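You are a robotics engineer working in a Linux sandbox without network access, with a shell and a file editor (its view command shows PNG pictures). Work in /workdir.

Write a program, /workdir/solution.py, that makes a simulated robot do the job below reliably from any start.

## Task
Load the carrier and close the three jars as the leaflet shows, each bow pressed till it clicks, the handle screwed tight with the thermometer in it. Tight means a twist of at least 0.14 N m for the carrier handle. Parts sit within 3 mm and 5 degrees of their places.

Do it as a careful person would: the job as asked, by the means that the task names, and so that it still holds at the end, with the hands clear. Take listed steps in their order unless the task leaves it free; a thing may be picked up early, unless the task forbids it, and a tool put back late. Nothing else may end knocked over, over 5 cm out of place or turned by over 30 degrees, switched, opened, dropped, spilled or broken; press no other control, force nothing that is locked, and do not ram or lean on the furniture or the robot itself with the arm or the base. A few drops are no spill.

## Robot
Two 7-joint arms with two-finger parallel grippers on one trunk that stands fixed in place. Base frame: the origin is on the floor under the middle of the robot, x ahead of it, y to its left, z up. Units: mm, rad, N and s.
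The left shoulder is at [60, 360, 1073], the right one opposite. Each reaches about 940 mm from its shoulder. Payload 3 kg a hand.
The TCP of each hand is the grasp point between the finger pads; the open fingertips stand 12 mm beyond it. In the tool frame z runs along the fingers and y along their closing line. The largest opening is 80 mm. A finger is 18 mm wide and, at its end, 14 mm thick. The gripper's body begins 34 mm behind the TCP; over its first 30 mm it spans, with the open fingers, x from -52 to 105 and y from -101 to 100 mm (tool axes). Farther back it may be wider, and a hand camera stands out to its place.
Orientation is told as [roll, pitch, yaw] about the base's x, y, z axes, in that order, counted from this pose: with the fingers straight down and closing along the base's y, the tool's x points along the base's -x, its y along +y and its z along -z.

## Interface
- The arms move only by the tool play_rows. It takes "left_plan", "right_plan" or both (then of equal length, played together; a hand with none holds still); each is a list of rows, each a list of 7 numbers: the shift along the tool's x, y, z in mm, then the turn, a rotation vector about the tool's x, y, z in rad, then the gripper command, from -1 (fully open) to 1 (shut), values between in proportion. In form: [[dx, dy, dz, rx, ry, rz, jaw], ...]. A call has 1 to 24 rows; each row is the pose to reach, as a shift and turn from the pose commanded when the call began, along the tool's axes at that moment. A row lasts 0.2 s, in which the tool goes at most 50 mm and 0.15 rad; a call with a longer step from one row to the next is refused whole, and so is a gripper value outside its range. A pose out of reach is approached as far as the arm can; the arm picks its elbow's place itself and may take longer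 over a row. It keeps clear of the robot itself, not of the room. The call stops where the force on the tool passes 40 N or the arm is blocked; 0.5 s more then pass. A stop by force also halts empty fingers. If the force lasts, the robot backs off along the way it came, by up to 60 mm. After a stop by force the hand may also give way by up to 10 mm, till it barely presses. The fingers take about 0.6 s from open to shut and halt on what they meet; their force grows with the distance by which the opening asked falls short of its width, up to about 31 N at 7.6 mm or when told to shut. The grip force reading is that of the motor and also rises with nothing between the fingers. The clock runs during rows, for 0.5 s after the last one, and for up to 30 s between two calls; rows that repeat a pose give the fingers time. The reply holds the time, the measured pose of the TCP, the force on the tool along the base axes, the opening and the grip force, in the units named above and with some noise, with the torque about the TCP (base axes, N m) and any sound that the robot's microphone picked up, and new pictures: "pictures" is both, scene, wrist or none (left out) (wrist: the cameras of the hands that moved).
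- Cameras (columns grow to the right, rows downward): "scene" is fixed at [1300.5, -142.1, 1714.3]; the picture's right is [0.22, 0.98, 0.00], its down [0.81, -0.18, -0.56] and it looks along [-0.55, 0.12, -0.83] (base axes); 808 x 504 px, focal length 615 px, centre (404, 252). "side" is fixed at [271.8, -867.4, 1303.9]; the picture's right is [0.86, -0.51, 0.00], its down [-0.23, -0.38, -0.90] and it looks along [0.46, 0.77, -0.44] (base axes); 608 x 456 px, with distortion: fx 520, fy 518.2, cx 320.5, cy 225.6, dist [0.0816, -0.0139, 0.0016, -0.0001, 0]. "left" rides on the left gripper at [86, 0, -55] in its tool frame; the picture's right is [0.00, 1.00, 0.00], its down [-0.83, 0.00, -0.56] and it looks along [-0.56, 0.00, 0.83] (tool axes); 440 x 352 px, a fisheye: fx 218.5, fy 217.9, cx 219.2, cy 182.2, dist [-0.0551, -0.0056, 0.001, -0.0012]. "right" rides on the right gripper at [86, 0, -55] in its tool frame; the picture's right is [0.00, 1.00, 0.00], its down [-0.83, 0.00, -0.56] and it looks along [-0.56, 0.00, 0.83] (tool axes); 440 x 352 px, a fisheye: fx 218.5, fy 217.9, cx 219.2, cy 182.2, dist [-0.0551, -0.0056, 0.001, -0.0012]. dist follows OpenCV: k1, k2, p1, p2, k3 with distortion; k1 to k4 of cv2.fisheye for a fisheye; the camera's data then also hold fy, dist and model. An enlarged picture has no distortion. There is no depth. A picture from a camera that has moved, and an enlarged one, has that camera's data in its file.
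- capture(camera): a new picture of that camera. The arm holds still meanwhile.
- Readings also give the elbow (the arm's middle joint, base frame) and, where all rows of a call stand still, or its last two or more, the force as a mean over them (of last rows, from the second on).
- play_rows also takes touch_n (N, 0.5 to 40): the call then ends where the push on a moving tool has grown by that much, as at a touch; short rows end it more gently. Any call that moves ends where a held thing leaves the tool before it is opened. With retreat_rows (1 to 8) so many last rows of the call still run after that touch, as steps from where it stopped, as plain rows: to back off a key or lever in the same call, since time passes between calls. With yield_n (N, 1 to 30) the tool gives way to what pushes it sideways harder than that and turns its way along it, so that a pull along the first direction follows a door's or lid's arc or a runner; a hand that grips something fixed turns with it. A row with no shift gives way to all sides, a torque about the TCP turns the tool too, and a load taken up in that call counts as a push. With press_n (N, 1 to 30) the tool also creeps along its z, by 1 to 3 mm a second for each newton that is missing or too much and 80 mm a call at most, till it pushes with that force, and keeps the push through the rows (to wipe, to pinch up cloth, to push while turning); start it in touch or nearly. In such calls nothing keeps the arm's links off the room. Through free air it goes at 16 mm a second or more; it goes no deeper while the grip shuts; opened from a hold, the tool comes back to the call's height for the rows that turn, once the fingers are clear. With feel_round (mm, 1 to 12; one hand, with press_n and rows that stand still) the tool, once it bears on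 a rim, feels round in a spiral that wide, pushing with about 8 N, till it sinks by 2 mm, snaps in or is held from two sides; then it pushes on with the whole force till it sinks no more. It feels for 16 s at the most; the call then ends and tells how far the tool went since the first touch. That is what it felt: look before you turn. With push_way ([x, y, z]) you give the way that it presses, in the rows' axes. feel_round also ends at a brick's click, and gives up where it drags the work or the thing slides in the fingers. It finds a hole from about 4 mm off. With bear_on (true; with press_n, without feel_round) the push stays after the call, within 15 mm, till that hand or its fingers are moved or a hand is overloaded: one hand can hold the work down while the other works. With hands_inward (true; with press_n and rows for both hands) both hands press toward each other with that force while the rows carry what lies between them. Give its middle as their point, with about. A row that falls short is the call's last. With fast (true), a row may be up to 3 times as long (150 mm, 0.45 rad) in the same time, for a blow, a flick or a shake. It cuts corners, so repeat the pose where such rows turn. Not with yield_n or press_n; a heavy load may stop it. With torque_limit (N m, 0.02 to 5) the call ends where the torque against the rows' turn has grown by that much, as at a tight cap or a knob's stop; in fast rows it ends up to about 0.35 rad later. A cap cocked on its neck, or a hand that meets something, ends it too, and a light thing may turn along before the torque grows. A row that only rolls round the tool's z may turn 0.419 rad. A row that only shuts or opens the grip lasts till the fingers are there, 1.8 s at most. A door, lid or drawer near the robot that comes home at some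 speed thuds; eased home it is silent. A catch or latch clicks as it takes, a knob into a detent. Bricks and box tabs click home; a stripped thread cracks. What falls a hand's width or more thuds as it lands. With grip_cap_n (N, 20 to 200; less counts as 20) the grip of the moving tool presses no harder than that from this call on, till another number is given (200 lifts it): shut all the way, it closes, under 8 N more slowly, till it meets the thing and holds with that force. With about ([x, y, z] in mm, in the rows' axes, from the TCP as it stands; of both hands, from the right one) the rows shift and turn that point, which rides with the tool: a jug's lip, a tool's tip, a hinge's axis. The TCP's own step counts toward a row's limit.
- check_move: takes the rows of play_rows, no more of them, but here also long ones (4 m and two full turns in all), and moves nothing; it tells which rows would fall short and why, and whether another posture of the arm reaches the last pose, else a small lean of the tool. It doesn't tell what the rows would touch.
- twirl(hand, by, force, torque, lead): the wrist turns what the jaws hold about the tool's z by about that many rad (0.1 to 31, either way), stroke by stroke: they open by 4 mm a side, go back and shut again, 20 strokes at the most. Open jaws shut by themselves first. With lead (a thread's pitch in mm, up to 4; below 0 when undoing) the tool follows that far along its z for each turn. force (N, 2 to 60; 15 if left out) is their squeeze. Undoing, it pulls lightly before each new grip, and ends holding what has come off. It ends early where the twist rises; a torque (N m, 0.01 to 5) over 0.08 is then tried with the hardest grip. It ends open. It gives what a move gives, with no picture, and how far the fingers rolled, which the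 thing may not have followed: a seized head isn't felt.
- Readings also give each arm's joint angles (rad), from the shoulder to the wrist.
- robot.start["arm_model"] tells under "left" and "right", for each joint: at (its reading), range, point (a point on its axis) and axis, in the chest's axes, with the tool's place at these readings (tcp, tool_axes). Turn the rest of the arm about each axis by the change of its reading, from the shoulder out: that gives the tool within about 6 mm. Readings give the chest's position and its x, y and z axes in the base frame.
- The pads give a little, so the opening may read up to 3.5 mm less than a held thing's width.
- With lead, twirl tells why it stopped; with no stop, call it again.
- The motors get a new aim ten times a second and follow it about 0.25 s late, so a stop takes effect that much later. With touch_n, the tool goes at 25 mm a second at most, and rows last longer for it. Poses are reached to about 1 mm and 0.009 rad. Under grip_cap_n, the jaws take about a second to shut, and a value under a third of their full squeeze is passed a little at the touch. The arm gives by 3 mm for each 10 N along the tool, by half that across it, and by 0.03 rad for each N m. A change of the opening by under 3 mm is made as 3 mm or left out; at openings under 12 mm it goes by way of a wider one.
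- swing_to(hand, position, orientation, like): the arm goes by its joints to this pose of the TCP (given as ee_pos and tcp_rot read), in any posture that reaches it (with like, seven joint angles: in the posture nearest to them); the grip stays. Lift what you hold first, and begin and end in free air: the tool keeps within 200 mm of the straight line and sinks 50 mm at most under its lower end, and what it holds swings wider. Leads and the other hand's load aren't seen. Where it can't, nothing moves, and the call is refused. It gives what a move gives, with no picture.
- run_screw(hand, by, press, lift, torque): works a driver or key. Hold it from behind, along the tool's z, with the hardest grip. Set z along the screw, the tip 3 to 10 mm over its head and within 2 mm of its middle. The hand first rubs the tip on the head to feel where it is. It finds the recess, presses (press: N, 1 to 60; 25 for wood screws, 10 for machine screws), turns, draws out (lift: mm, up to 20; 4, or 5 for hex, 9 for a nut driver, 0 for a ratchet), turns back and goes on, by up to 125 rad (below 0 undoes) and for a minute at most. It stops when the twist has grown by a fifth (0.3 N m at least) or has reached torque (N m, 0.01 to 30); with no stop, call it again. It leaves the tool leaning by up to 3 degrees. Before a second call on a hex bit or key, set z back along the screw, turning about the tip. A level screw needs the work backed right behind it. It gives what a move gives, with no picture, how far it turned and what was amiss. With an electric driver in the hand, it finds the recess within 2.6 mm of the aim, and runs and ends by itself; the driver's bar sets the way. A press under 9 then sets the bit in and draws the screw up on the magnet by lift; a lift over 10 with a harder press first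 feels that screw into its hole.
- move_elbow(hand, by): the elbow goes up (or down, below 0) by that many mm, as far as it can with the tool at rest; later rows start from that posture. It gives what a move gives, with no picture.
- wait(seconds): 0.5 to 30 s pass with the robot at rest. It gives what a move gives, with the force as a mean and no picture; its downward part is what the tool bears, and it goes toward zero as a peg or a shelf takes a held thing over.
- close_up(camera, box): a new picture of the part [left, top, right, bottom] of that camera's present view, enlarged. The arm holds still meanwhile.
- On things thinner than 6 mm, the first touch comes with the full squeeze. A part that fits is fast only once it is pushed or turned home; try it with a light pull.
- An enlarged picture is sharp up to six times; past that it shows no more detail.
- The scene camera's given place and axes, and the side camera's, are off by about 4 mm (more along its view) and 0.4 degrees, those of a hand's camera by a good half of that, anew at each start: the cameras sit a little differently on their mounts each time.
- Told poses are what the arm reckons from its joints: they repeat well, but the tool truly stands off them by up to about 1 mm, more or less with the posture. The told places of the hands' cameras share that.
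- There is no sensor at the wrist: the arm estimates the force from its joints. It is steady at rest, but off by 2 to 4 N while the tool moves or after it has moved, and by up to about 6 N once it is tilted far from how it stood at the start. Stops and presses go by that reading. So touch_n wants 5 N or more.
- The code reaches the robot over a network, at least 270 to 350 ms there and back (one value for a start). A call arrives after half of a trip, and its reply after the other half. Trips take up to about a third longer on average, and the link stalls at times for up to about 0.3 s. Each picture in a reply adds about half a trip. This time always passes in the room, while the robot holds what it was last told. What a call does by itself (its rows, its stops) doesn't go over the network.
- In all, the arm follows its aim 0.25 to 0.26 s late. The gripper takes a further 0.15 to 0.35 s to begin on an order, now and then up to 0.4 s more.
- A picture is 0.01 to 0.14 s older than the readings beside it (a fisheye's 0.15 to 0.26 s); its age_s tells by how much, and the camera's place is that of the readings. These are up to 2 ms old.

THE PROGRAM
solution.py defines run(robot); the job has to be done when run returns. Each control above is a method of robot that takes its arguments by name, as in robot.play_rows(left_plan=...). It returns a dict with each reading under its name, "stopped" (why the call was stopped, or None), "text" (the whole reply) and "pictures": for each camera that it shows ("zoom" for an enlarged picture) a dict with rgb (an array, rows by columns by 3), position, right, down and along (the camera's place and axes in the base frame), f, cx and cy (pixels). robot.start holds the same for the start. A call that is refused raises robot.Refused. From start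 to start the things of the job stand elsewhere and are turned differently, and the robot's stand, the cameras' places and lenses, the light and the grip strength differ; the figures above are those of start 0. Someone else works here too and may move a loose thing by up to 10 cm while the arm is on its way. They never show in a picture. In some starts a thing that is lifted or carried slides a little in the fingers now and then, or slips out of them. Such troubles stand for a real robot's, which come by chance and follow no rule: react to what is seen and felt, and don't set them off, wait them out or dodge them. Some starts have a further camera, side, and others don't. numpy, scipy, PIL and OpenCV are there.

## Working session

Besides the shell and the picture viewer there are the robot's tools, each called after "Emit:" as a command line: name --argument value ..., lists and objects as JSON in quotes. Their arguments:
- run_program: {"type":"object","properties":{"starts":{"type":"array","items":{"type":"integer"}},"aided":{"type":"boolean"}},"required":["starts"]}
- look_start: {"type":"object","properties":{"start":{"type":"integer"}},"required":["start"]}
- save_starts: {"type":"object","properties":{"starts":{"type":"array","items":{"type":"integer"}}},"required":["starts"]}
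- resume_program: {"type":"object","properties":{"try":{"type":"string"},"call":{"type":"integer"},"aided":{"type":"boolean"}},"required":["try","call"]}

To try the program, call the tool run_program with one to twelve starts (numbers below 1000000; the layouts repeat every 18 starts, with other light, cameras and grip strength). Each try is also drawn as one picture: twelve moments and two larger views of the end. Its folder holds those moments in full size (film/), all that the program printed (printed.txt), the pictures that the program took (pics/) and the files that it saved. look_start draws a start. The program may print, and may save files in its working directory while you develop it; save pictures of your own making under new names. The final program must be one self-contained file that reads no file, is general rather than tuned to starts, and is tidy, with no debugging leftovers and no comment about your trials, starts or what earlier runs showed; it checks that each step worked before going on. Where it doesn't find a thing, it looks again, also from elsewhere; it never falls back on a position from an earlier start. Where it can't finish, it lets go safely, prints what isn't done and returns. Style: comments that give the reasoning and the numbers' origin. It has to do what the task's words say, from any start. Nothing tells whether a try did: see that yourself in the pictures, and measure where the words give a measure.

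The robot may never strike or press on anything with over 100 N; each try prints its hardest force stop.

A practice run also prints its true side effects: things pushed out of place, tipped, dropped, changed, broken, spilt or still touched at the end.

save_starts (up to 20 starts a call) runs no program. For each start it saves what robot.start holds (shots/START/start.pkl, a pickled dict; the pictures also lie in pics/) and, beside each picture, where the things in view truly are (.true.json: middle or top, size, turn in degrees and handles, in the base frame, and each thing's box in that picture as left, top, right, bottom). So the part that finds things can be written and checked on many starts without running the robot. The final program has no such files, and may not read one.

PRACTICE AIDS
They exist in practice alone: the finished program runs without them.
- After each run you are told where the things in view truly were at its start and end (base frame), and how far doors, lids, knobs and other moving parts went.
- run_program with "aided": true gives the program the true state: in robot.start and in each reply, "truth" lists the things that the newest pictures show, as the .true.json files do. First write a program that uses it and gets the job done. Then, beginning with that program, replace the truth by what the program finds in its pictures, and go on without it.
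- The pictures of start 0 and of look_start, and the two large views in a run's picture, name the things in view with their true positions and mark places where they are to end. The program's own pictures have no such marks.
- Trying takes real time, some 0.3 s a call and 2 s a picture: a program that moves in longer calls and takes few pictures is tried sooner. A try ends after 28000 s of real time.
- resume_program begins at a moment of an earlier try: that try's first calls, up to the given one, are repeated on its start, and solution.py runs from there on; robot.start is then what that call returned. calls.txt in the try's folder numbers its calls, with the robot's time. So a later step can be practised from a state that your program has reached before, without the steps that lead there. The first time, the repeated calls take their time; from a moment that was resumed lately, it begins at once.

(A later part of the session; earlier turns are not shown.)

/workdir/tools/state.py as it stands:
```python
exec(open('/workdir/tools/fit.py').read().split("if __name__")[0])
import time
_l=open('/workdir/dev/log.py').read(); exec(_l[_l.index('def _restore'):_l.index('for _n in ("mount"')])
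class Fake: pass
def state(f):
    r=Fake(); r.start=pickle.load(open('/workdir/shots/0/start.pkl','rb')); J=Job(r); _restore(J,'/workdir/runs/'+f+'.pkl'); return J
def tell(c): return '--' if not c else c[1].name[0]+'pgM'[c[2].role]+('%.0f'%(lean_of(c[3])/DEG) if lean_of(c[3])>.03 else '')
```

```bash
cd /workdir && ls && wc -l src/* && cat tools/build.sh && cat tools/sim.py && tail -20 tools/wide.py
```

```text
__pycache__
dev
pics
runs
shots
solution.py
src
start0
tools
  165 src/p1_geom.py
  184 src/p2_shapes.py
  219 src/p3_vision.py
  131 src/p4_world.py
  262 src/p5_arm.py
  119 src/p6_grasps.py
  321 src/p7_job.py
  356 src/p8_steps.py
 1757 total
#!/bin/bash
cd /workdir; if [ "$1" = final ]; then cat src/p*.py > solution.py; else cat src/p*.py dev/log.py "$@" > solution.py; fi; python3 -m py_compile solution.py && wc -l solution.py
# planner-only simulator: python tools/sim.py FIRST LAST [moves] [drops] ; env V=1 verbose, C=1 collision check
import os; os.environ['OMP_NUM_THREADS']=os.environ['OPENBLAS_NUM_THREADS']='1'
exec(open('/workdir/tools/wide.py').read())
import io, contextlib, traceback
V=os.environ.get('V'); CHECK=os.environ.get('C')
START=pickle.load(open('/workdir/shots/0/start.pkl','rb'))
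BASE={}
for d in sorted(glob.glob('/workdir/runs/0[23]*_start*')):
    ds=sorted(glob.glob(d+'/s0*.pkl'))
    if ds and int(ds[0][-8:-4])<45: BASE[int(d.split('start')[1])%18]=ds[0]
def gap(a,b): return cKDTree(a.skin[:,:2]).query(b.skin[:,:2])[0].min() if apart(a.middle,b.middle)<a.shape.radius+b.shape.radius+60 else 99
class Sim:
    class Refused(Exception): pass
    def __init__(s,seed,moves,drops):
        s.rng=r=np.random.default_rng(seed); s.start=dict(START); s.notes=[]; s.calls=0
        d=pickle.load(open(BASE[sorted(BASE)[seed%len(BASE)]],'rb')); s.W=W=World(); W.top=d['top']
        T=[Thing(SH[n],Pose(*o)) for n,_,o in d['things']]; W.things=[t for t in T if t.shape not in (JAR,LID,BOW)]
        s.car=c=W.all(CARRIER)[0]; c.put(c.pose.turned(r.uniform(0,7)*UP,c.pose.p),None)
        for t in T:
            if t.shape in (JAR,LID,BOW):
                for k in range(9999):
                    p=np.array([r.uniform(570,950),c.middle[1]+r.uniform(-110,500),0])
                    if min(np.hypot(p[0]-60,p[1]-360),np.hypot(p[0]-60,p[1]+360))>r.uniform(840,895): continue
                    t.put(t.pose.turned(r.uniform(0,7)*UP,t.middle).moved((p-t.middle)*(1,1,0)),None)
                    if all(gap(t,o)>28 for o in W.things) and apart(t.middle,c.middle)>PLATE: break
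                W.things.append(t)
            elif t.shape in (HANDLE,THERMOMETER) and r.random()<.6:
                at=t.middle
                while s.land(t,at,120,usual=True,clear=25) or np.hypot(t.middle[0]-60,t.middle[1]+360)>885: pass
        s.moves=set(r.integers(0,18,moves)); s.drops=set(r.integers(0,18,drops)); s.picks=0; s.fall=None
        s.pose={}; s.width={'left':80,'right':80}; s.held={}
    def land(s,t,at,spread,usual=False,clear=1,lo=0):
        r=s.rng; W=s.W; board=W.all(BOARD)[0]
        for k in range(999):
            ly=LYING[t.shape][0 if usual or r.random()<.6 else r.integers(len(LYING[t.shape]))]
            R=turn(r.uniform(0,7)*UP)@ly.rests[-1 if r.random()<.5 or t.shape is THERMOMETER else 0]
            p=at*(1,1,0)+level(r.uniform(0,7))*r.uniform(lo,spread+k/5)+900*UP
            t.put(Pose(p-R@t.shape.middle,R),None)
            t.put(t.pose.raised(-W.room(t.skin,np.zeros(len(t.skin)),[t])),None); low=t.skin[:,2].min()-TABLE
            if W.inland(t.middle[None])[0]>25 and (low<1 or low<(18 if t.shape is RING else 9) and np.abs(board.pose.local(t.middle)[:2]/(110,140)).max()<1 or 4<low<6 and apart(t.middle,s.car.middle)<85) and (clear<2 or all(gap(t,o)>clear for o in W.things if o is not t and (o is not board or low<1))): return
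    def true(s,t,pose=None):
        p=(pose or t.pose)(t.shape.middle); return min(s.W.all(t.shape),key=lambda o:np.linalg.norm(o.middle-p))
    def reply(s,**k):
        s.calls+=1; R=dict(stopped=None,text='snap'); R.update(k)
        for h,P in s.pose.items():
            R[h+'_ee_pos']=P.p; R[h+'_tcp_rot']=Rotation.from_matrix(P.R@DOWN).as_euler('xyz'); R[h+'_gripper_width']=s.width[h]; R[h+'_joint angles']=[0]*7
        return R
    def play_rows(s,**k):
        h='left' if 'left_plan' in k else 'right'; arm=s.J.arms[h=='right']; P0=arm.aim; last=P0
        for i,row in enumerate(k[h+'_plan']):
            P=P0@Pose(row[:3],turn(np.array(row[3:6])))
            if np.linalg.norm(P.p-last.p)>50 or angle_between(P.R,last.R)>.15: s.note('long row')
            if arm.stretch(P)>722: s.note('stretch %.0f'%arm.stretch(P))
            if abs(arm.twist(P))>165*DEG or abs(arm.twist(P)-arm.twist(last))>1: s.note('twist')
            last=s.pose[h]=P; t=s.held.get(h)
            if t: t[0].put(P@t[1],None)
            if CHECK and 'touch_n' not in k:
                a=s.W.room(*arm.hull(P,round(s.width[h]),0),[x[0] for x in s.held.values()]+[s.true(arm.load) if arm.load else s.last])
                if a<-1: s.note('hand hits %.0f at %s'%(a,np.round(P.p)))
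            if t and s.fall is not None and len(s.held)==1 and t[0].shape is not CARRIER:
                s.fall-=1
                if s.fall<0 and t[0].skin[:,2].min()>TABLE+25:
                    s.fall=None; del s.held[h]; s.width[h]=0; s.land(t[0],t[0].middle,30 if t[0].shape in (LID,RING) else 100)
                    s.note('drop %s %s z%s'%(t[0].shape.name,np.round(t[0].middle),np.round(t[0].pose.R[2,2],1)),1); return s.reply(stopped='left the tool')
        o=(1-row[6])*40
        if o>0:
            s.width[h]=o; t=s.held.pop(h,None)
            if t and not any(x[0] is t[0] for x in s.held.values()):
                t=t[0]; C=s.J.world.all(CARRIER)[0].pose
                if t.shape is not CARRIER and apart(t.middle,s.car.middle)<70:
                    seat=min((x for x in s.J.seats if x.shape is t.shape),key=lambda x:apart(C(x.pose.p),t.middle)); t.put(t.shape.spun_like(C@seat.pose,t.pose.R),s.car)
                else:
                    rest=s.W.rests(t,t.pose)
                    if rest: t.put(rest[0],None)
                    else: s.note('topple',1); s.land(t,t.middle,25,usual=True)
        return s.reply()
    def note(s,x,ok=0):
        if V: print('   !',x,file=sys.stderr)
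        x=x if ok else 'BAD '+x
        if not any(n[:12]==x[:12] for n in s.notes) or ok: s.notes.append(x)
    last=None
S=None
def _gaze(self,arm,thing):
    def fit(pose,loose):
        t=S.true(thing,pose); P=thing.shape.spun_like(t.pose,pose.R)
        return Fit(P,.9,1) if np.linalg.norm(t.middle-pose(thing.shape.middle))<12 and thing.shape.askew(P,pose)<.3 else Fit(pose,.1,1)
    return None,fit
Cell.gaze=_gaze; Arm.snap=lambda self,box:Fake(); Cell.calibrate=lambda self,arm:[self.use(arm).travel(self.lookout(arm,self.the(CARRIER).middle,y*arm.side)) for y in (0,-90,-180)]
Fake.camera=Pose()
def _furn(self,views): self.top=S.W.top; self.things=[t for t in self.things if t.shape is not LEAFLET]+[Thing(LEAFLET,t.pose) for t in S.W.all(LEAFLET)]
World.find_furniture=_furn
World.sightings=lambda self,views,shape,ways,but=None:[] if but else [Fit(t.pose,.9,1) for t in S.W.all(shape)]
_grip=Arm.grip
def grip(self,thing,grasp):
    t=S.true(thing); S.last=t; S.width[self.name]=grasp.width; _grip(self,thing,grasp); S.held[self.name]=(t,self.pose.inv()@t.pose)
Arm.grip=grip
_co=Job.centre_on
def co(self,arm,thing):
    n=S.picks; S.picks+=1; t=S.true(thing); S.last=t
    if V: print('pick',arm.name,thing.shape.name,np.round(thing.middle),'lean %.0f'%(lean_of(arm.aim)/DEG),file=sys.stderr)
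    if n in S.moves and thing.shape is not CARRIER and not t.base:
        S.land(t,t.middle,100,usual=True,clear=12,lo=50); S.note('move %s %s'%(t.shape.name,np.round(t.middle)),1)
    if n in S.drops: S.fall=int(S.rng.choice([2,3,3,4,4,6,10,14]))
    _co(self,arm,thing)
Job.centre_on=co
Job.insert=lambda self,arm,tool,entry:arm.feel(tool,6,2)
Job.tighten=lambda self,arm,grasp:True
Sim.twirl=lambda s,**k:s.reply(stopped='twist')
def one(seed,moves,drops):
    global S
    S=Sim(seed,moves,drops); J=S.J=Job(S); S.pose={a.name:a.pose for a in J.arms}; out=io.StringIO(); t0=time.time()
    with contextlib.redirect_stdout(sys.stdout if V else out):
        try: J.run(); res='ok'
        except Trouble as t: res='FAIL'
        except Exception: res='CRASH '+traceback.format_exc()[-300:]
    said=list(dict.fromkeys(l[7:] for l in out.getvalue().split('\n') if l and 'slipped' not in l and 'between' not in l))
    if res!='ok':
        sh=next(x.shape for x in J.seats if not x.thing); C=J.world.all(CARRIER)[0]
        said+=['%s r%.0f dc%.0f z%.0f up%.1f'%(t.shape.name,min(apart(t.middle,a.shoulder) for a in J.arms),apart(t.middle,C.middle),t.middle[2],t.pose.R[2,2]) for t in J.world.all(sh) if not t.base]
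    print(seed,res,S.calls,'picks',S.picks,'%.0fs'%(time.time()-t0),S.notes,said,flush=True); return J
if __name__=='__main__' and len(sys.argv)>2:
    a=[int(x) for x in sys.argv[1:]]+[0,0]
    for seed in range(a[0],a[1]+1): one(seed,a[2],a[3])
sys.path.insert(0,'/workdir/tools'); import lay,re
def surveys(pat):
    for d in sorted(glob.glob('/workdir/runs/'+pat)):
        ds=sorted(glob.glob(d+'/s0*.pkl'))
        if not ds or not os.path.exists(d+'/v008.png') or int(ds[0][-8:-4])>60: continue
        J=state(ds[0][14:-4]); s=int(d.split('start')[1])
        yield d,s,J,[load(d+'/v%03d'%i,J.arms[i>4].lens) for i in range(1,9)]
def evaluate(pat,shapes):
    for d,s,J,V in surveys(pat):
        T=[truth_pose(t) for t in lay.things(s%18)]; out=[]
        for sh in shapes:
            tr=[g(sh.middle) for k,g in T if k is sh]; order=list(LYING)
            known=[t.pose(k) for t in J.world.things if t.shape is not BOARD and (t.shape is LEAFLET or order.index(t.shape)<order.index(sh)) for k in t.shape.skins]
            for ly in LYING[sh][:1]:
                F=[f for v in V for f in search(v,sh,ly,v.cover(known))]
                good=[max([f.match*f.shown for f in F if apart(f.pose(sh.middle),p)<8]+[0]) for p in tr]
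                bad=max([f.match*f.shown for f in F if all(apart(f.pose(sh.middle),p)>20 for p in tr) and J.world.inland(f.pose(sh.middle)[None])[0]>0]+[0])
                out.append('%s %.2f/%.2f'%(sh.name[:4],min(good),bad))
        print(d[14:],*out,flush=True)
if __name__=='__main__': evaluate(sys.argv[1],[SH[n] for n in sys.argv[2:]])
```

```bash
cd /workdir && cat src/p1_geom.py src/p2_shapes.py
```

```text
import itertools
from dataclasses import dataclass, field
from functools import lru_cache

import cv2
import numpy as np
from scipy.spatial import cKDTree
from scipy.spatial.transform import Rotation

# ---------------------------------------------------------------- geometry

DEG = np.pi / 180
EX, EY, UP = np.eye(3)


def turn(vector):
    """The rotation matrix of a rotation vector."""
    return Rotation.from_rotvec(vector).as_matrix()


def turn_of(matrix):
    """The rotation vector of a rotation matrix."""
    return Rotation.from_matrix(matrix).as_rotvec()


def unit(v):
    return v / np.maximum(np.linalg.norm(v, axis=-1, keepdims=True), 1e-9)


def wrap(angle, period=2 * np.pi):
    return (angle + period / 2) % period - period / 2


def heading(v):
    return np.arctan2(v[1], v[0])


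def level(angle):
    """The level unit vector with this heading."""
    return np.array([np.cos(angle), np.sin(angle), 0.0])


def apart(a, b):
    """The level distance between two points."""
    return float(np.hypot(a[0] - b[0], a[1] - b[1]))


def grid(*ticks):
    """All combinations of the ticks, one to a row."""
    return np.stack(np.meshgrid(*ticks, indexing="ij"), -1).reshape(-1, len(ticks))


def angle_between(R, S):
    """The angle of the turn from one orientation to another."""
    return np.arccos(np.clip(((R * S).sum() - 1) / 2, -1, 1))


def from_stretch(points, a, b):
    """The level distances of the points from the stretch a-b."""
    way, offsets = (b - a)[:2], points[:, :2] - a[:2]
    share = np.clip(offsets @ way / max(way @ way, 1e-9), 0, 1)
    return np.linalg.norm(offsets - share[:, None] * way, axis=1)


def shortest_turn(a, b):
    """The smallest rotation vector that takes direction a to direction b."""
    axis = np.cross(a, b)
    return unit(axis) * np.arctan2(np.linalg.norm(axis), a @ b)


class Pose:
    """A place and an orientation (columns: the axes); a @ b chains them."""

    def __init__(self, p=(0, 0, 0), R=np.eye(3)):
        self.p, self.R = np.array(p, float), np.array(R, float)

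    def __matmul__(self, other):
        return Pose(self.p + self.R @ other.p, self.R @ other.R)

    def __call__(self, points):
        return np.asarray(points, float) @ self.R.T + self.p

    def inv(self):
        return Pose(-self.R.T @ self.p, self.R.T)

    def local(self, points):
        return (np.asarray(points, float) - self.p) @ self.R

    def moved(self, shift):
        return Pose(self.p + shift, self.R)

    def raised(self, height):
        return self.moved(height * UP)

    def turned(self, vector, about):
        R = turn(vector)
        return Pose(about + R @ (self.p - about), R @ self.R)


class Box:
    """A box by its middle, its size and its axes."""

    def __init__(self, middle, size, R=np.eye(3)):
        self.pose, self.half = Pose(middle, R), np.array(size, float) / 2

    def cross(self, pose, points, ways, margin):
        """For rays point + t way: the t at which each enters and leaves the solid, grown by the margin."""
        frame = pose @ self.pose
        d = ways @ frame.R
        return self.span(frame.local(points), np.where(np.abs(d) < 1e-4, 1e-4, d), margin)

    def span(self, a, d, margin):
        half = np.maximum(self.half + margin, 0.01)
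        t0, t1 = (-half - a) / d, (half - a) / d
        return np.minimum(t0, t1).max(1), np.maximum(t0, t1).min(1)

    def skin(self, step):
        """Points on the surface, at most `step` apart."""
        points = grid(*[np.linspace(-1, 1, int(np.ceil(2 * h / step)) + 1) for h in self.half])
        return self.pose(points[np.abs(points).max(1) == 1] * self.half)


class Cylinder(Box):
    """A cylinder along z, from z0 to z1."""

    def __init__(self, radius, z0, z1, at=(0, 0)):
        super().__init__((at[0], at[1], (z0 + z1) / 2), (2 * radius, 2 * radius, z1 - z0))

    def span(self, a, d, margin):
        radius, _, half = np.maximum(self.half + margin, 0.01).T
        dd, ad = (d[:, :2] ** 2).sum(1), (a[:, :2] * d[:, :2]).sum(1)
        gap = ad ** 2 - dd * ((a[:, :2] ** 2).sum(1) - radius ** 2)
        root = np.sqrt(np.maximum(gap, 0))
        t0, t1 = (-half - a[:, 2]) / d[:, 2], (half - a[:, 2]) / d[:, 2]
        enter = np.maximum((-ad - root) / dd, np.minimum(t0, t1))
        return np.where(gap > 0, enter, np.inf), np.minimum((root - ad) / dd, np.maximum(t0, t1))

    def skin(self, step):
        radius, _, half = self.half
        rows = np.linspace(-half, half, int(np.ceil(2 * half / step)) + 1)
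        return self.pose(np.vstack([circle(radius, z, step=step)[0] for z in rows]))


def hidden(points, eye, screens, margin):
    """Which of the points lie behind one of the (pose, solid) pairs, each grown by the margin."""
    hit = np.zeros(len(points), bool)
    for pose, solid in screens:
        enter, leave = solid.cross(pose, points, eye - points, margin)
        hit |= np.maximum(enter, 0) < np.minimum(leave, 1)
    return hit


def circle(radius, z, at=(0, 0), step=2.0):
    """Points and tangents along a circle about z."""
    a = np.linspace(0, 2 * np.pi, max(12, int(2 * np.pi * radius / step)), endpoint=False)
    c, s = np.cos(a), np.sin(a)
    return np.stack([at[0] + radius * c, at[1] + radius * s, z + 0 * a], 1), np.stack([-s, c, 0 * a], 1)


def line(a, b, step=2.0):
    """Points and tangents along a straight edge."""
    a, b = np.array(a, float), np.array(b, float)
    n = max(1, round(np.linalg.norm(b - a) / step))
    return a + (b - a) * (np.arange(n)[:, None] + 0.5) / n, np.tile(unit(b - a), (n, 1))


# ---------------------------------------------------------------- the parts
# All sizes (mm) are measured in enlarged pictures. A part's frame is that of its place in the
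# finished job: z points up and the origin is the point that it rests on.

TABLE = 740.5
WORK_X, WORK_Y = (500, 1010), (-700, 700)       # the part of the table that the arms reach
ROUND = 24                                      # a round part is gripped and placed at so many turns about its axis


@dataclass(eq=False)
class Shape:
    name: str
    count: int                                  # how many of them there are
    symmetry: int                               # it looks the same at so many turns about z
    solids: list                                # what a hand must keep clear of
    edges: list = field(default_factory=list)   # what shows in a picture wherever it is seen from
    walls: list = field(default_factory=list)   # (radius, z0, z1) of round walls that show two flanks
    opaque: list = None                         # what hides its edges; the solids, unless it is glass or hollow

    def __post_init__(self):
        if self.opaque is None:
            self.opaque = self.solids
        self.spins = [Pose(R=R) for R in round_turns(self.symmetry)]
        self.skins = [solid.skin(6) for solid in self.solids]
        self.skin = np.vstack(self.skins)
        self.wire = np.vstack([points for points, _ in self.edges] or self.skins)
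        self.middle = (self.skin.min(0) + self.skin.max(0)) / 2
        self.radius = np.linalg.norm(self.skin - self.middle, axis=1).max()

    def spun_like(self, pose, R):
        """Of the poses that look the same as this one, that which is turned most like R."""
        return min((pose @ spin for spin in self.spins), key=lambda spun: angle_between(spun.R, R))

    def askew(self, a, b):
        """The angle between two poses, as far as it shows."""
        if self.symmetry == ROUND:
            return np.linalg.norm(shortest_turn(a.R[:, 2], b.R[:, 2]))
        return angle_between(self.spun_like(a, b.R).R, b.R)

    def alike(self, a, b, distance):
        return apart(a(self.middle), b(self.middle)) < distance and self.askew(a, b) < 20 * DEG


def round_turns(count):
    return [turn(UP * 2 * np.pi * k / count) for k in range(count)]


def rectangle(x0, x1, y, z, step):
    corners = [(x0, -y, z), (x1, -y, z), (x1, y, z), (x0, y, z)]
    return [line(corners[i - 1], corners[i], step) for i in range(4)]


def bow_shape():
    """A strip 12 wide and 1.2 thick: feet with hooks, legs, shoulders, and a hump in the middle."""
    half = [(31.33, -24.3), (29.56, -22.6), (30.78, -20.4), (30.74, -0.96), (28.35, 1.18),
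            (11.06, 0), (7.58, 2.85), (7.57, 11.84), (5.15, 14.35)]
    path = np.array([(x, 0, z) for x, z in half] + [(-x, 0, z) for x, z in half[::-1]])
    strip, edges = [], [line(end - 6 * EY, end + 6 * EY, 1.5) for end in path[[0, -1]]]
    for a, b in zip(path, path[1:]):
        along = unit(b - a)
        out = np.cross(along, EY)
        strip.append(Box((a + b) / 2, (np.linalg.norm(b - a), 12, 1.2), np.column_stack([along, EY, out])))
        edges += [line(a + shift, b + shift, 1.5) for shift in grid([-6, 6], [-0.6, 0.6]) @ (EY, out)]
    return Shape("bow", 3, 2, [Box((0, 0, -11.4), (64, 12, 26.4)), Box((0, 0, 8), (16.4, 12, 14))], edges, opaque=strip)


CUPS = [56 * level(a * DEG) for a in (90, 210, 330)]
PLATE = 92
CARRIER = Shape(
    "carrier", 1, 3,
    [Cylinder(PLATE, 0, 5), Cylinder(12, 5, 13), Cylinder(4, 13, 23)] + [Cylinder(32.5, 5, 20, c) for c in CUPS],
    [circle(PLATE, 5, step=3), circle(12, 13)] + [circle(r, 20, c, 4) for c in CUPS for r in (30.5, 32.5)])
JAR = Shape(
    "jar", 3, ROUND, [Cylinder(26.3, 0, 63), Cylinder(29.2, 63, 67), Cylinder(22, 67, 76)],
    [circle(19.45, 73, step=1), circle(26, 60), circle(29.2, 67, step=4), circle(24.5, 4.2, step=1.5)],
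    [(26, 20, 60), (19.45, 65, 73)],
    [Cylinder(24.5, 4.2, 6), Cylinder(26, 6, 60), Cylinder(22.7, 60, 63), Cylinder(19.4, 60, 73)])
RING = Shape(
    "ring", 3, ROUND, [Cylinder(29, 0, 3)], [circle(r, z) for r in (23.05, 29) for z in (0, 3)],
    opaque=[Box(R @ (26, 0, 1.5), (5.6, 10, 3), R) for R in round_turns(16)])
LID = Shape(
    "lid", 3, ROUND, [Cylinder(28.7, 0, 13)],
    [circle(28.7, 6.1), circle(27, 12.2), circle(16.5, 12), circle(19.6, 12), circle(23.2, 6, step=4),
     circle(28.7, 0, step=4)], opaque=[])
BOW = bow_shape()
HANDLE = Shape(
    "handle", 1, ROUND, [Cylinder(12, 0, 12), Cylinder(8, 12, 104), Cylinder(15.6, 105, 129)],
    [circle(12, 0), circle(12, 12), circle(15.5, 106, step=3), circle(15.6, 128), circle(5.3, 130)],
    [(12, 0, 12), (7.8, 12, 104), (15.6, 106, 128)])
THERMOMETER = Shape(
    "thermometer", 1, ROUND, [Cylinder(2.7, 2, 70), Cylinder(21, 71.5, 82)],
    [circle(21, 72), circle(21, 82), line((-1, 0, 0), (1, 0, 0))], [(2.7, 4, 70), (21, 72, 82)])
BOARD = Shape(
    "board", 1, 1, [Box((0, 0, 4), (220, 280, 8)), Cylinder(12, 8, 50, (60, 60)), Cylinder(3.5, 8, 21, (60, -60))]
    + [Box((x, 0, 12.5), (6, 260, 9)) for x in (-73, -37)],
    rectangle(-110, 110, 140, 8, 6) + rectangle(-76, -70, 130, 17, 12) + rectangle(-40, -34, 130, 17, 12)
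    + [circle(12, 50, (60, 60))])
# An A3 sheet that leans back by 27 degrees, with 8 mm to spare at each side; x points away from the reader.
LEAFLET = Shape("leaflet", 1, 1, [Box(turn(EY * 27 * DEG) @ (30, 0, 149), (60, 436, 298), turn(EY * 27 * DEG))])

# Colours as ranges of log(red / green), log(blue / green) and log(green), each less the table's.
# Wet fruit can glare white, so its range takes in steel.
COLOURS = {
    "table": ((-0.08, -0.08, -9), (0.05, 0.06, 9)),
    "fruit": ((0.14, -9, -0.9), (9, 0.2, 9)),
    "rubber": ((0.6, -9, -9), (9, 0.1, 9)),
    "not rubber": ((-9, -9, -9), (0.6, 9, 9)),
    "glass": ((0.02, 0.02, 0.1), (0.3, 0.3, 9)),
    "steel": ((0.04, -0.04, -9), (0.36, 0.3, 9)),
    "black": ((0.05, 0.03, -9), (0.4, 0.4, -0.12)),
    "wood": ((0.26, -0.35, -9), (0.6, -0.03, 9)),
}


@dataclass
class Lying:
    """One way in which a loose part may lie, and how it is searched for."""
    marks: list         # (colour, point of the part)
    height: float       # of the first mark over the table
    rests: list         # its orientations at heading 0
    headings: range     # to try, in degrees
    loose: tuple        # how far a pose of the search may be off, as for refine
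    match: float        # the least share of its outline that has to show
    step: float = 3.0
    patch: float = 0.0  # the first mark's colour has to fill a disc of this radius,
    reach: float = 2.5  # at most so far from the mark
    perched: bool = False


def on_side(rise):
    """Lying with its y up and its top end raised by so many degrees."""
    return turn(EX * (90 - rise) * DEG)


def ring_of(colour, radius, z, count=5):
    return [(colour, R @ (0, -radius, z)) for R in round_turns(count)]


def marks_of(colour, *points):
    return [(colour, point) for point in points]


# The parts that are easiest to tell come first; what they cover is left out of the later searches.
# Each part's first way is the usual one, the others come about by a fall.
UPRIGHT, UPSIDE_DOWN = [np.eye(3)], [on_side(-90)]
LYING = {
    CARRIER: [Lying([("steel", (0, 0, 5))] + ring_of("steel", 75, 5, 3), 5, UPRIGHT, range(0, 120, 5),
                    (5, 5, 3, 0, 0, 5), 0.55)],
    BOARD: [Lying(marks_of("wood", (0, 0, 8), (-95, 90, 8), (-95, -90, 8)), 8, UPRIGHT, range(0, 360, 3),
                  (5, 5, 0, 0, 0, 3), 0.6, 6.0)],
    RING: [Lying(ring_of("rubber", 26, 3) + ring_of("not rubber", 12, 3), 16, UPRIGHT, range(1), (5, 5, 8, 0, 0, 0), 0.8)],
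    JAR: [Lying([("fruit", (0, 0, 73))] + ring_of("fruit", 14, 73), 73, UPRIGHT, range(1), (5, 5, 3, 0, 0, 0), 0.55),
          Lying([("rubber", (0, 0, 40))] + marks_of("fruit", (0, 0, 52), (0, 0, 20), (18, 0, 35), (-18, 0, 35)), 28,
                [on_side(2.7)], range(0, 360, 6), (5, 3, 5, 0, 5, 0), 0.5, patch=1, reach=24)],
    HANDLE: [Lying([("black", (0, 0, 117))] + marks_of("steel", (0, 0, 90), (0, 0, 50), (0, 0, 8)), 19, [on_side(2)],
                   range(0, 360, 3), (5, 5, 5, 4, 4, 0), 0.42),
             Lying(ring_of("black", 11, 128), 128, UPRIGHT, range(1), (5, 5, 5, 0, 0, 0), 0.55)],
    LID: [Lying([("glass", (0, 0, 9))] + ring_of("glass", 22, 9), 9, UPRIGHT, range(1), (5, 5, 3, 0, 0, 0), 0.45)],
    BOW: [Lying(marks_of("steel", (0, 6, 14.3), (30.8, 6, -18), (-30.8, 6, -18), (20, 6, 0.6), (-20, 6, 0.6)), 12,
                [on_side(0)], range(0, 360, 6), (5, 3, 5, 0, 5, 0), 0.48),
          Lying(marks_of("steel", (0, 0, 15), (16, 0, 1), (-16, 0, 1), (26, 0, 1), (-26, 0, 1)), 39.5,
                UPRIGHT, range(0, 180, 6), (5, 5, 3, 0, 0, 5), 0.6, patch=3, reach=12),
          Lying(marks_of("steel", (0, 0, 14), (16, 0, 0), (-16, 0, 0), (26, 0, 0), (-26, 0, 0)), 2,     # on its hump, or hump and shoulder
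                UPSIDE_DOWN + [turn(EY * 29 * DEG) @ on_side(-90)], range(0, 360, 6), (5, 5, 3, 0, 0, 5), 0.6, patch=3, reach=12)],
    THERMOMETER: [Lying(marks_of("steel", (0, 0, 50), (10, 18, 77), (-10, 18, 77), (0, 0, 30), (0, 0, 8)), 19,
                        [on_side(0), on_side(15)], range(0, 360, 5), (5, 5, 5, 6, 6, 0), 0.5, patch=1),
                  Lying([("steel", (0, 0, 72))] + ring_of("steel", 15, 72), 10, UPSIDE_DOWN, range(1), (5, 5, 5, 0, 0, 0), 0.6)],
}


def aslant(shape, marks, tilts, levels, match):
    """The ways in which a round part may lean on others, with its lowest point at one of these levels."""
    return [Lying([(marks[0][0], shape.middle)] + marks[1:], height - (R @ (shape.skin - shape.middle).T)[2].min(), [R],
                  range(0, 360 if tilt else 1, 15), (6, 6, 6, 8, 8, 0), match, patch=1, reach=30, perched=True)
            for tilt in tilts for R in [turn(EX * tilt * DEG)] for height in levels if height < 50 or tilt <= 30]


# Rings, lids and jars are carried over the carrier, so they may come to rest on its plate, cups or jars.
ASLANT = {
    RING: aslant(RING, [("rubber", None)] + ring_of("rubber", 26, 1.5, 8), range(0, 76, 15), (2, 18, 76), 0.65),
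    LID: aslant(LID, [("glass", None)] + ring_of("glass", 22, 9), range(0, 76, 15), (2, 18, 80), 0.55),
    JAR: aslant(JAR, [("rubber", None)] + marks_of("fruit", *grid([-15, 15], [0], [20, 55])), range(0, 106, 15), (3, 19), 0.55),
}
```

```bash
cd /workdir && cat src/p3_vision.py src/p4_world.py
```

```text
# ---------------------------------------------------------------- pictures


class View:
    """An enlarged picture (a plain pinhole one), with its edges."""

    BINS = 12

    def __init__(self, picture, camera):
        self.camera = camera
        self.f, self.centre = picture["f"], np.array([picture["cx"], picture["cy"]]) - 0.5
        self.rgb = cv2.GaussianBlur(picture["rgb"].astype(np.float32), (0, 0), 1.0)
        self.size = np.array(self.rgb.shape[1::-1])
        # The root evens out the contrast of edges in shadow and in light. The gradient is kept with
        # its angle doubled, so that dark on light counts like light on dark, in any colour.
        tone = np.sqrt(self.rgb + 8)
        gx, gy = (cv2.Sobel(tone, cv2.CV_32F, *way, scale=1 / 8) for way in ((1, 0), (0, 1)))
        self.gradient = np.dstack([(gx * gx - gy * gy).sum(2), (2 * gx * gy).sum(2)])
        # Most pixels show no edge: their gradient is the grain of this camera.
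        self.grain = max(np.sqrt(np.median(np.linalg.norm(self.gradient, axis=2))), 0.012)
        self.responses, self.masks = {}, {}

    def project(self, points):
        v = self.camera.local(points)
        return self.centre + self.f * v[..., :2] / np.maximum(v[..., 2:], 1)

    def inside(self, pixels, border=3):
        return ((pixels > border) & (pixels < self.size - 1 - border)).all(-1)

    def normals(self, points, tangents):
        n = unit(self.project(points + 0.1 * tangents) - self.project(points))
        return np.stack([-n[..., 1], n[..., 0]], -1)

    def scale(self, point):
        """Pixels to the millimetre at that point."""
        return self.f / max(self.camera.local(point)[2], 1)

    def lookup(self, image, pixels, *more):
        u, v = np.moveaxis(np.clip(np.rint(pixels), 0, self.size - 1).astype(int), -1, 0)
        return image[(v, u, *more)]

    def mask(self, colour):
        """Where the picture shows this colour. The table top, the greenest large area in view, is
        the reference, which takes out the camera's cast and exposure."""
        if not self.masks:
            log = np.log(self.rgb + 4)
            tint = np.dstack([log[..., 0] - log[..., 1], log[..., 2] - log[..., 1], log[..., 1]])
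            greyness = 2 * tint[..., 0] + tint[..., 1]
            tint -= np.median(tint[greyness < np.percentile(greyness, 5) + 0.12], axis=0)
            for name, (low, high) in COLOURS.items():
                self.masks[name] = cv2.inRange(tint, low, high)
        return self.masks[colour]

    def cover(self, outlines):
        """A mask of the convex hulls of these sets of points."""
        mask = np.zeros(self.rgb.shape[:2], np.uint8)
        for points in outlines:
            pixels = np.clip(self.project(points), -5000, 5000).astype(np.int32)
            cv2.fillConvexPoly(mask, cv2.convexHull(pixels), 1)
        return cv2.dilate(mask, np.ones((7, 7), np.uint8))

    def response(self, slack):
        """For each direction of edge: how clearly (0 to 1) one lies within `slack` pixels."""
        slack = max(1, round(slack))
        if slack not in self.responses:
            soft = self.gradient / (np.linalg.norm(self.gradient, axis=2, keepdims=True) + (4 * self.grain) ** 2)
            disc = cv2.getStructuringElement(cv2.MORPH_ELLIPSE, (2 * slack + 1,) * 2)
            maps = [np.maximum(soft @ np.float32(level(2 * np.pi * k / self.BINS)[:2]), 0) ** 4
                    for k in range(self.BINS)]
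            self.responses[slack] = np.dstack([cv2.GaussianBlur(cv2.dilate(m, disc), (0, 0), slack / 2) for m in maps])
        return self.responses[slack]

    def edges_near(self, pixels, normals, width):
        """Along each normal, the way in pixels to the nearest clear edge that runs across it (or nan)."""
        steps = np.arange(-np.ceil(width) - 1, np.ceil(width) + 1.1, 0.5)
        at = (pixels[:, None] + steps[:, None] * normals[:, None]).astype(np.float32)
        g = cv2.remap(self.gradient, at, None, cv2.INTER_CUBIC)
        nx, ny = normals.T[:, :, None]
        along = g[..., 0] * (nx * nx - ny * ny) + g[..., 1] * 2 * nx * ny
        e = np.sqrt(np.maximum(along, 0)) / self.grain
        a, b, c = e[:, :-2], e[:, 1:-1], e[:, 2:]
        peak = (b >= a) & (b > c) & (b > 2.5) & (along > 0.75 * np.linalg.norm(g, axis=2))[:, 1:-1]
        # A faint edge gives way to a strong one beside it, a far one to a near one.
        merit = peak * np.sqrt(b) * np.exp(-(steps[1:-1] / width) ** 2)
        i, k = np.arange(len(e)), merit.argmax(1)
        a, b, c = a[i, k], b[i, k], c[i, k]
        offset = steps[k + 1] + 0.25 * (c - a) / np.maximum(2 * b - a - c, 1e-6)
        return np.where(merit[i, k] > 0, offset, np.nan)


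def outline(view, shape, pose, screens=()):
    """The points and tangents (base frame) of the shape's edges that the camera can see, given the
    (pose, solid) pairs that may screen it."""
    eye = pose.local(view.camera.p)
    parts = list(shape.edges)
    for radius, z0, z1 in shape.walls:
        half = np.arccos(min(1.0, radius / max(np.hypot(eye[0], eye[1]), 1e-6)))
        for side in (-half, half):
            foot = radius * level(heading(eye) + side)
            parts.append(line(foot + z0 * UP, foot + z1 * UP, max(2, (z1 - z0) / 20)))
    points, tangents = (np.vstack(x) for x in zip(*parts))
    seen = ~hidden(points, eye, [(Pose(), s) for s in shape.opaque], -0.25)
    points, tangents = pose(points[seen]), tangents[seen] @ pose.R.T
    seen = ~hidden(points, view.camera.p, screens, 1.0)
    return points[seen], tangents[seen]


def rough_scores(view, shape, R, places, slack, screens=(), most=90):
    """How well the shape, turned by R, meets edges within `slack` mm at each of the places."""
    middle = places.mean(0)
    points, tangents = outline(view, shape, Pose(middle, R), screens)
    if len(points) < 8:
        return np.zeros(len(places))
    some = np.linspace(0, len(points) - 1, min(most, len(points))).astype(int)
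    points, normals = points[some], view.normals(points[some], tangents[some])
    bins = np.rint(np.arctan2(normals[:, 1], normals[:, 0]) / np.pi * view.BINS).astype(int) % view.BINS
    pixels = view.project(points + (places - middle)[:, None])
    shown = view.inside(pixels)
    found = view.lookup(view.response(slack * view.scale(middle)), pixels, bins) * shown
    return found.sum(1) / np.maximum(shown.sum(1), 0.8 * len(points))


@dataclass
class Fit:
    pose: Pose
    match: float = 0.0      # share of the visible outline that lies on edges of the picture
    shown: float = 0.0      # share of the outline that lies in the picture


def refine(view, shape, guess, loose, pivot, start, slack, screens=()):
    """Fit the outline to the picture's edges by Gauss-Newton steps with Tukey's weights. `loose` tells
    how far the guess may be off: along (mm) and about (degrees) its own three axes, at its point `pivot`."""
    pose, axes, scale = start, guess.R, view.scale(guess(shape.middle))
    prior = 1 / (np.maximum(loose, 1e-3) * np.repeat([1, DEG], 3)) ** 2
    finest = max(1.5, 0.45 * scale)
    for width in np.geomspace(max(slack * scale, finest), finest, 5).tolist() + [finest]:
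        points, tangents = outline(view, shape, pose, screens)
        shown = view.inside(view.project(points))
        if shown.sum() < 10:
            return Fit(pose)
        points, normals = points[shown], view.normals(points[shown], tangents[shown])
        offsets = view.edges_near(view.project(points), normals, width)
        good = np.isfinite(offsets)
        v = view.camera.local(points[good])
        n = normals[good]
        pull = np.column_stack([n, -(n * v[:, :2]).sum(1) / v[:, 2]]) * view.f / v[:, 2:] @ view.camera.R.T
        J = np.hstack([pull @ axes, np.cross(points[good] - pose(pivot), pull) @ axes])
        off = np.concatenate([(pose(pivot) - guess(pivot)) @ axes, turn_of(pose.R @ guess.R.T) @ axes])
        step = np.zeros(6)
        for _ in range(3):
            # Neighbouring points err alike, so each counts as if it were good to a millimetre only.
            w = np.maximum(1 - ((offsets[good] - J @ step) / (1.5 * width)) ** 2, 0) ** 2 / max(scale, 2) ** 2
            step = np.linalg.solve(J.T * w @ J + np.diag(prior), J.T * w @ offsets[good] - prior * off)
        pose = pose.turned(axes @ step[3:], pose(pivot)).moved(axes @ step[:3])
    return Fit(pose, float((np.abs(offsets[good] - J @ step) < 0.7 * finest).sum() / len(points)), shown.mean())


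def track(view, shape, guess, loose, pivot, screens):
    """Find the shape near the guess: first on grids that reach twice `loose` and get finer, which
    keeps the fit from locking on a neighbouring edge, then by refine, from there and from the guess."""
    lever = np.abs(shape.wire - pivot).max() * DEG
    unit_mm = np.repeat([1, lever], 3)
    reach, best = 2 * np.array(loose, float) * unit_mm, guess
    while True:
        step = max(1.0, reach[:3].max() / 6, reach[3:].max() / 3.5)
        counts = (reach / step + 0.4).astype(int)
        ticks = [np.arange(-n, n + 1) * step / k for n, k in zip(counts, unit_mm)]
        shifts, tries = grid(*ticks[:3]) @ guess.R.T, []
        for angles in grid(*ticks[3:]):
            R = best.R @ turn(angles * DEG)
            places = best(pivot) - R @ pivot + shifts
            scores = rough_scores(view, shape, R, places, 0.6 * step, screens)
            tries.append((scores.max(), Pose(places[scores.argmax()], R)))
        best = max(tries, key=lambda t: t[0])[1]
        if step == 1.0:
            fits = [refine(view, shape, guess, loose, pivot, start, 1.2, screens) for start in (guess, best)]
            return max(fits, key=lambda fit: fit.match)
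        reach = np.minimum(reach, [1.7 * step] * 3 + [step] * 3)


def search(view, shape, lying, taken):
    """All fits of the shape, lying anywhere in a wide picture, whose colours are right.
    `taken` masks the parts of the picture that known things account for."""
    step, scale = lying.step, view.f / (view.camera.p[2] - TABLE)

    def disc(radius):
        return cv2.getStructuringElement(cv2.MORPH_ELLIPSE, (2 * round(radius * scale) + 1,) * 2)

    def with_colour(pivots, mask, offset):
        pixels = view.project(pivots + offset)
        return pivots[view.inside(pixels) & (view.lookup(mask, pixels) > 0)]

    # The shape turns about its first mark. Flanks and slants depend on the line of sight, so the
    # places are tried in tiles of 120 mm.
    masks = {colour: cv2.dilate(view.mask(colour), disc(0.8 * step)) for colour, _ in lying.marks[1:]}
    colour, pivot = lying.marks[0]
    patches = cv2.morphologyEx(view.mask(colour) * (1 - taken), cv2.MORPH_OPEN, disc(lying.patch))
    pivots = grid(np.arange(*WORK_X, step), np.arange(*WORK_Y, step), [TABLE + lying.height])
    pivots = with_colour(pivots, cv2.dilate(patches, disc(lying.reach)), 0)
    tiles = (pivots[:, :2] // 120) @ (1, 100)
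    turns = [turn(UP * angle * DEG) @ R for R in lying.rests for angle in lying.headings]
    tries = []
    for tile in np.unique(tiles):
        for R in turns:
            some = pivots[tiles == tile]
            for colour, point in lying.marks[1:]:
                some = with_colour(some, masks[colour], R @ np.subtract(point, pivot))
            if len(some):
                places = some - R @ pivot
                scores = rough_scores(view, shape, R, places, 0.7 * step)
                tries += [(scores[i], Pose(places[i], R)) for i in np.argsort(-scores)[:60] if scores[i] > 0.35]
    tried, fits = [], []
    for _, pose in sorted(tries, key=lambda t: -t[0]):
        if len(tried) < 12 and not any(shape.alike(pose, other, 3 * step) for other in tried):
            tried.append(pose)
            fits.append(refine(view, shape, pose, lying.loose, shape.middle, pose, step))
    return fits


# ---------------------------------------------------------------- what is known of the table


class Trouble(Exception):
    """A step didn't go as it should."""


class Thing:
    """A part. Its pose is kept relative to what bears it: a hand, another part, or (None) the table."""

    def __init__(self, shape, pose):
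        self.shape, self.base, self.offset = shape, None, pose

    def put(self, pose, base):
        self.base, self.offset = base, base.pose.inv() @ pose if base else pose

    @property
    def pose(self):
        return self.base.pose @ self.offset if self.base else self.offset

    @property
    def middle(self):
        return self.pose(self.shape.middle)

    @property
    def skin(self):
        return self.pose(self.shape.skin)


class World:
    def __init__(self):
        self.things = []
        self.top = None         # the outline of the table top
        self.mirages = []       # things as a wide picture showed them and a close one didn't
        self.astray = []        # things that have left a hand or their place and are still to be looked for

    def all(self, shape):
        return [thing for thing in self.things if thing.shape is shape]

    def lacks(self, shape):
        return len(self.all(shape)) < shape.count

    def screens(self, but):
        return [(thing.pose, solid) for thing in self.things if thing is not but for solid in thing.shape.solids]

    def room(self, points, margins, skip=(), floor=0.0):
        """How far the points can sink before one meets a thing, or the height `floor` over the table.
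        Each point keeps its margin sideways. Below 0, they have to rise by that much."""
        room = points[:, 2].min() - TABLE - floor
        for thing in self.things:
            near = np.hypot(*(points - thing.middle)[:, :2].T) < thing.shape.radius + 1.5 * margins
            if thing not in skip and near.any():
                for solid in thing.shape.solids:
                    enter, leave = solid.cross(thing.pose, points[near], -UP[None], margins[near, None])
                    room = np.min(enter + margins[near], where=enter < leave, initial=room)
        return room

    def rests(self, thing, pose):
        """The poses near this one in which the thing would lie still, the nearest turn first. A single
        picture tells the height to several mm only, so the thing is set down on each level that is near."""
        shape, found = thing.shape, []
        supports = ([thing], [other for other in self.things if other.shape is not BOARD], self.things)
        for R in (R for lying in LYING[shape] for R in lying.rests):
            spun = max((pose @ spin for spin in shape.spins), key=lambda spun: round(spun.R[2] @ R[2], 6))
            tilt = shortest_turn(spun.R @ R[2], UP)
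            if np.linalg.norm(tilt) < 20 * DEG:
                flat = spun.turned(tilt, spun(shape.middle))
                drops = {round(self.room(flat(shape.skin), np.ones(len(shape.skin)), skip), 1) for skip in supports}
                found += [(np.linalg.norm(tilt), drop, flat.raised(-drop)) for drop in drops if abs(drop) < 10]
        return [rest for _, _, rest in sorted(found, key=lambda rest: rest[:2])]

    def inland(self, places):
        """How far each place lies inside the edge of the table."""
        return np.array([cv2.pointPolygonTest(self.top, (x, y), True) for x, y in places[:, :2].tolist()])

    def find_furniture(self, views):
        """The table top by its colour, and the leaflet by where it hides the far part of that."""
        xs, ys = np.arange(400.0, 1090, 5), np.arange(-800.0, 801, 5)
        points = grid(ys, xs, [TABLE])[:, (1, 0, 2)]
        seen, green = np.zeros((2, len(points)), bool)
        for view in views:
            pixels = view.project(points)
            seen |= view.inside(pixels)
            green |= view.inside(pixels) & (view.lookup(view.mask("table"), pixels) > 0)
        seen, green = seen.reshape(len(ys), -1), green.reshape(len(ys), -1)
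        green = cv2.morphologyEx(green.astype(np.uint8), cv2.MORPH_OPEN, np.ones((3, 3), np.uint8)) > 0
        self.top = cv2.convexHull(points[green.ravel(), :2].astype(np.float32))
        # Where the green ends early, it ends at the sheet's foot or at one of its sides. The foot
        # is the line through most of those ends.
        ends = np.array([(xs[row][-1], y) for y, row, shown in zip(ys, green, seen[:, -1])
                         if shown and row.any() and not row[-4:].any()]).reshape(-1, 2)
        lines = [(np.abs((ends - end) @ level(a)[:2]) < 5, a) for end in ends for a in np.arange(-40, 41) * DEG]
        on_foot, angle = max(lines, key=lambda line: line[0].sum(), default=(np.zeros(0), 0))
        self.things = [thing for thing in self.things if thing.shape is not LEAFLET]
        if on_foot.sum() >= 30:
            foot = ends[on_foot]
            self.things.append(Thing(LEAFLET, Pose((*(foot[0] + foot[-1]) / 2, TABLE), turn(angle * UP))))

    def sightings(self, views, shape, ways, but=None):
        """Where the pictures seem to show such a part, lying in one of these ways and not known yet; the best first.
        One picture leaves open how high a thing lies and which way it leans, so all of them have a say:
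        by chance, up to about 0.35 of an outline matches."""
        known = [thing.pose(skin) for thing in self.things for skin in thing.shape.skins
                 if thing is not but and thing.shape is not BOARD and not (thing.shape is CARRIER and ways[-1].perched)]
        covers, screens = [view.cover(known) for view in views], self.screens(but)
        found = [(fit.match * fit.shown - lying.match, fit.pose, view) for lying in ways for view, cover in zip(views, covers)
                 for fit in search(view, shape, lying, cover) if fit.match >= lying.match]

        def evidence(margin, pose, own):
            fits = [refine(view, shape, pose, (2, 2, 2, 1, 1, 1), shape.middle, pose, 3, screens) for view in views if view is not own]
            return margin + sum((fit.match - 0.35) * fit.shown ** 2 for fit in fits)

        found = sorted(found, key=lambda one: -one[0])[:30]
        return [pose for _, pose, _ in sorted(found, key=lambda one: -evidence(*one))]

    def find_part(self, views, shape, ways):
        """Search wide pictures for as many parts of this kind as are missing; tells whether none is left."""
        for pose in self.sightings(views, shape, ways) if self.lacks(shape) else ():
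            thing = Thing(shape, pose)
            known_already = any(np.linalg.norm(thing.middle - other.middle) < 30 for other in self.all(shape))
            refuted = sum(mirage.shape is shape and shape.alike(pose, mirage.pose, 15) for mirage in self.mirages) >= 2
            if self.lacks(shape) and self.inland(thing.middle[None])[0] > 0 and not known_already and not refuted:
                thing.put(pose if ways[-1].perched else (self.rests(thing, pose) + [pose])[0], None)
                self.things.append(thing)
        return not self.lacks(shape)

    def refute(self, thing):
        """A close look has shown that the thing doesn't lie where it was thought to."""
        self.mirages.append(Thing(thing.shape, thing.pose))
        self.astray.append(thing)
```

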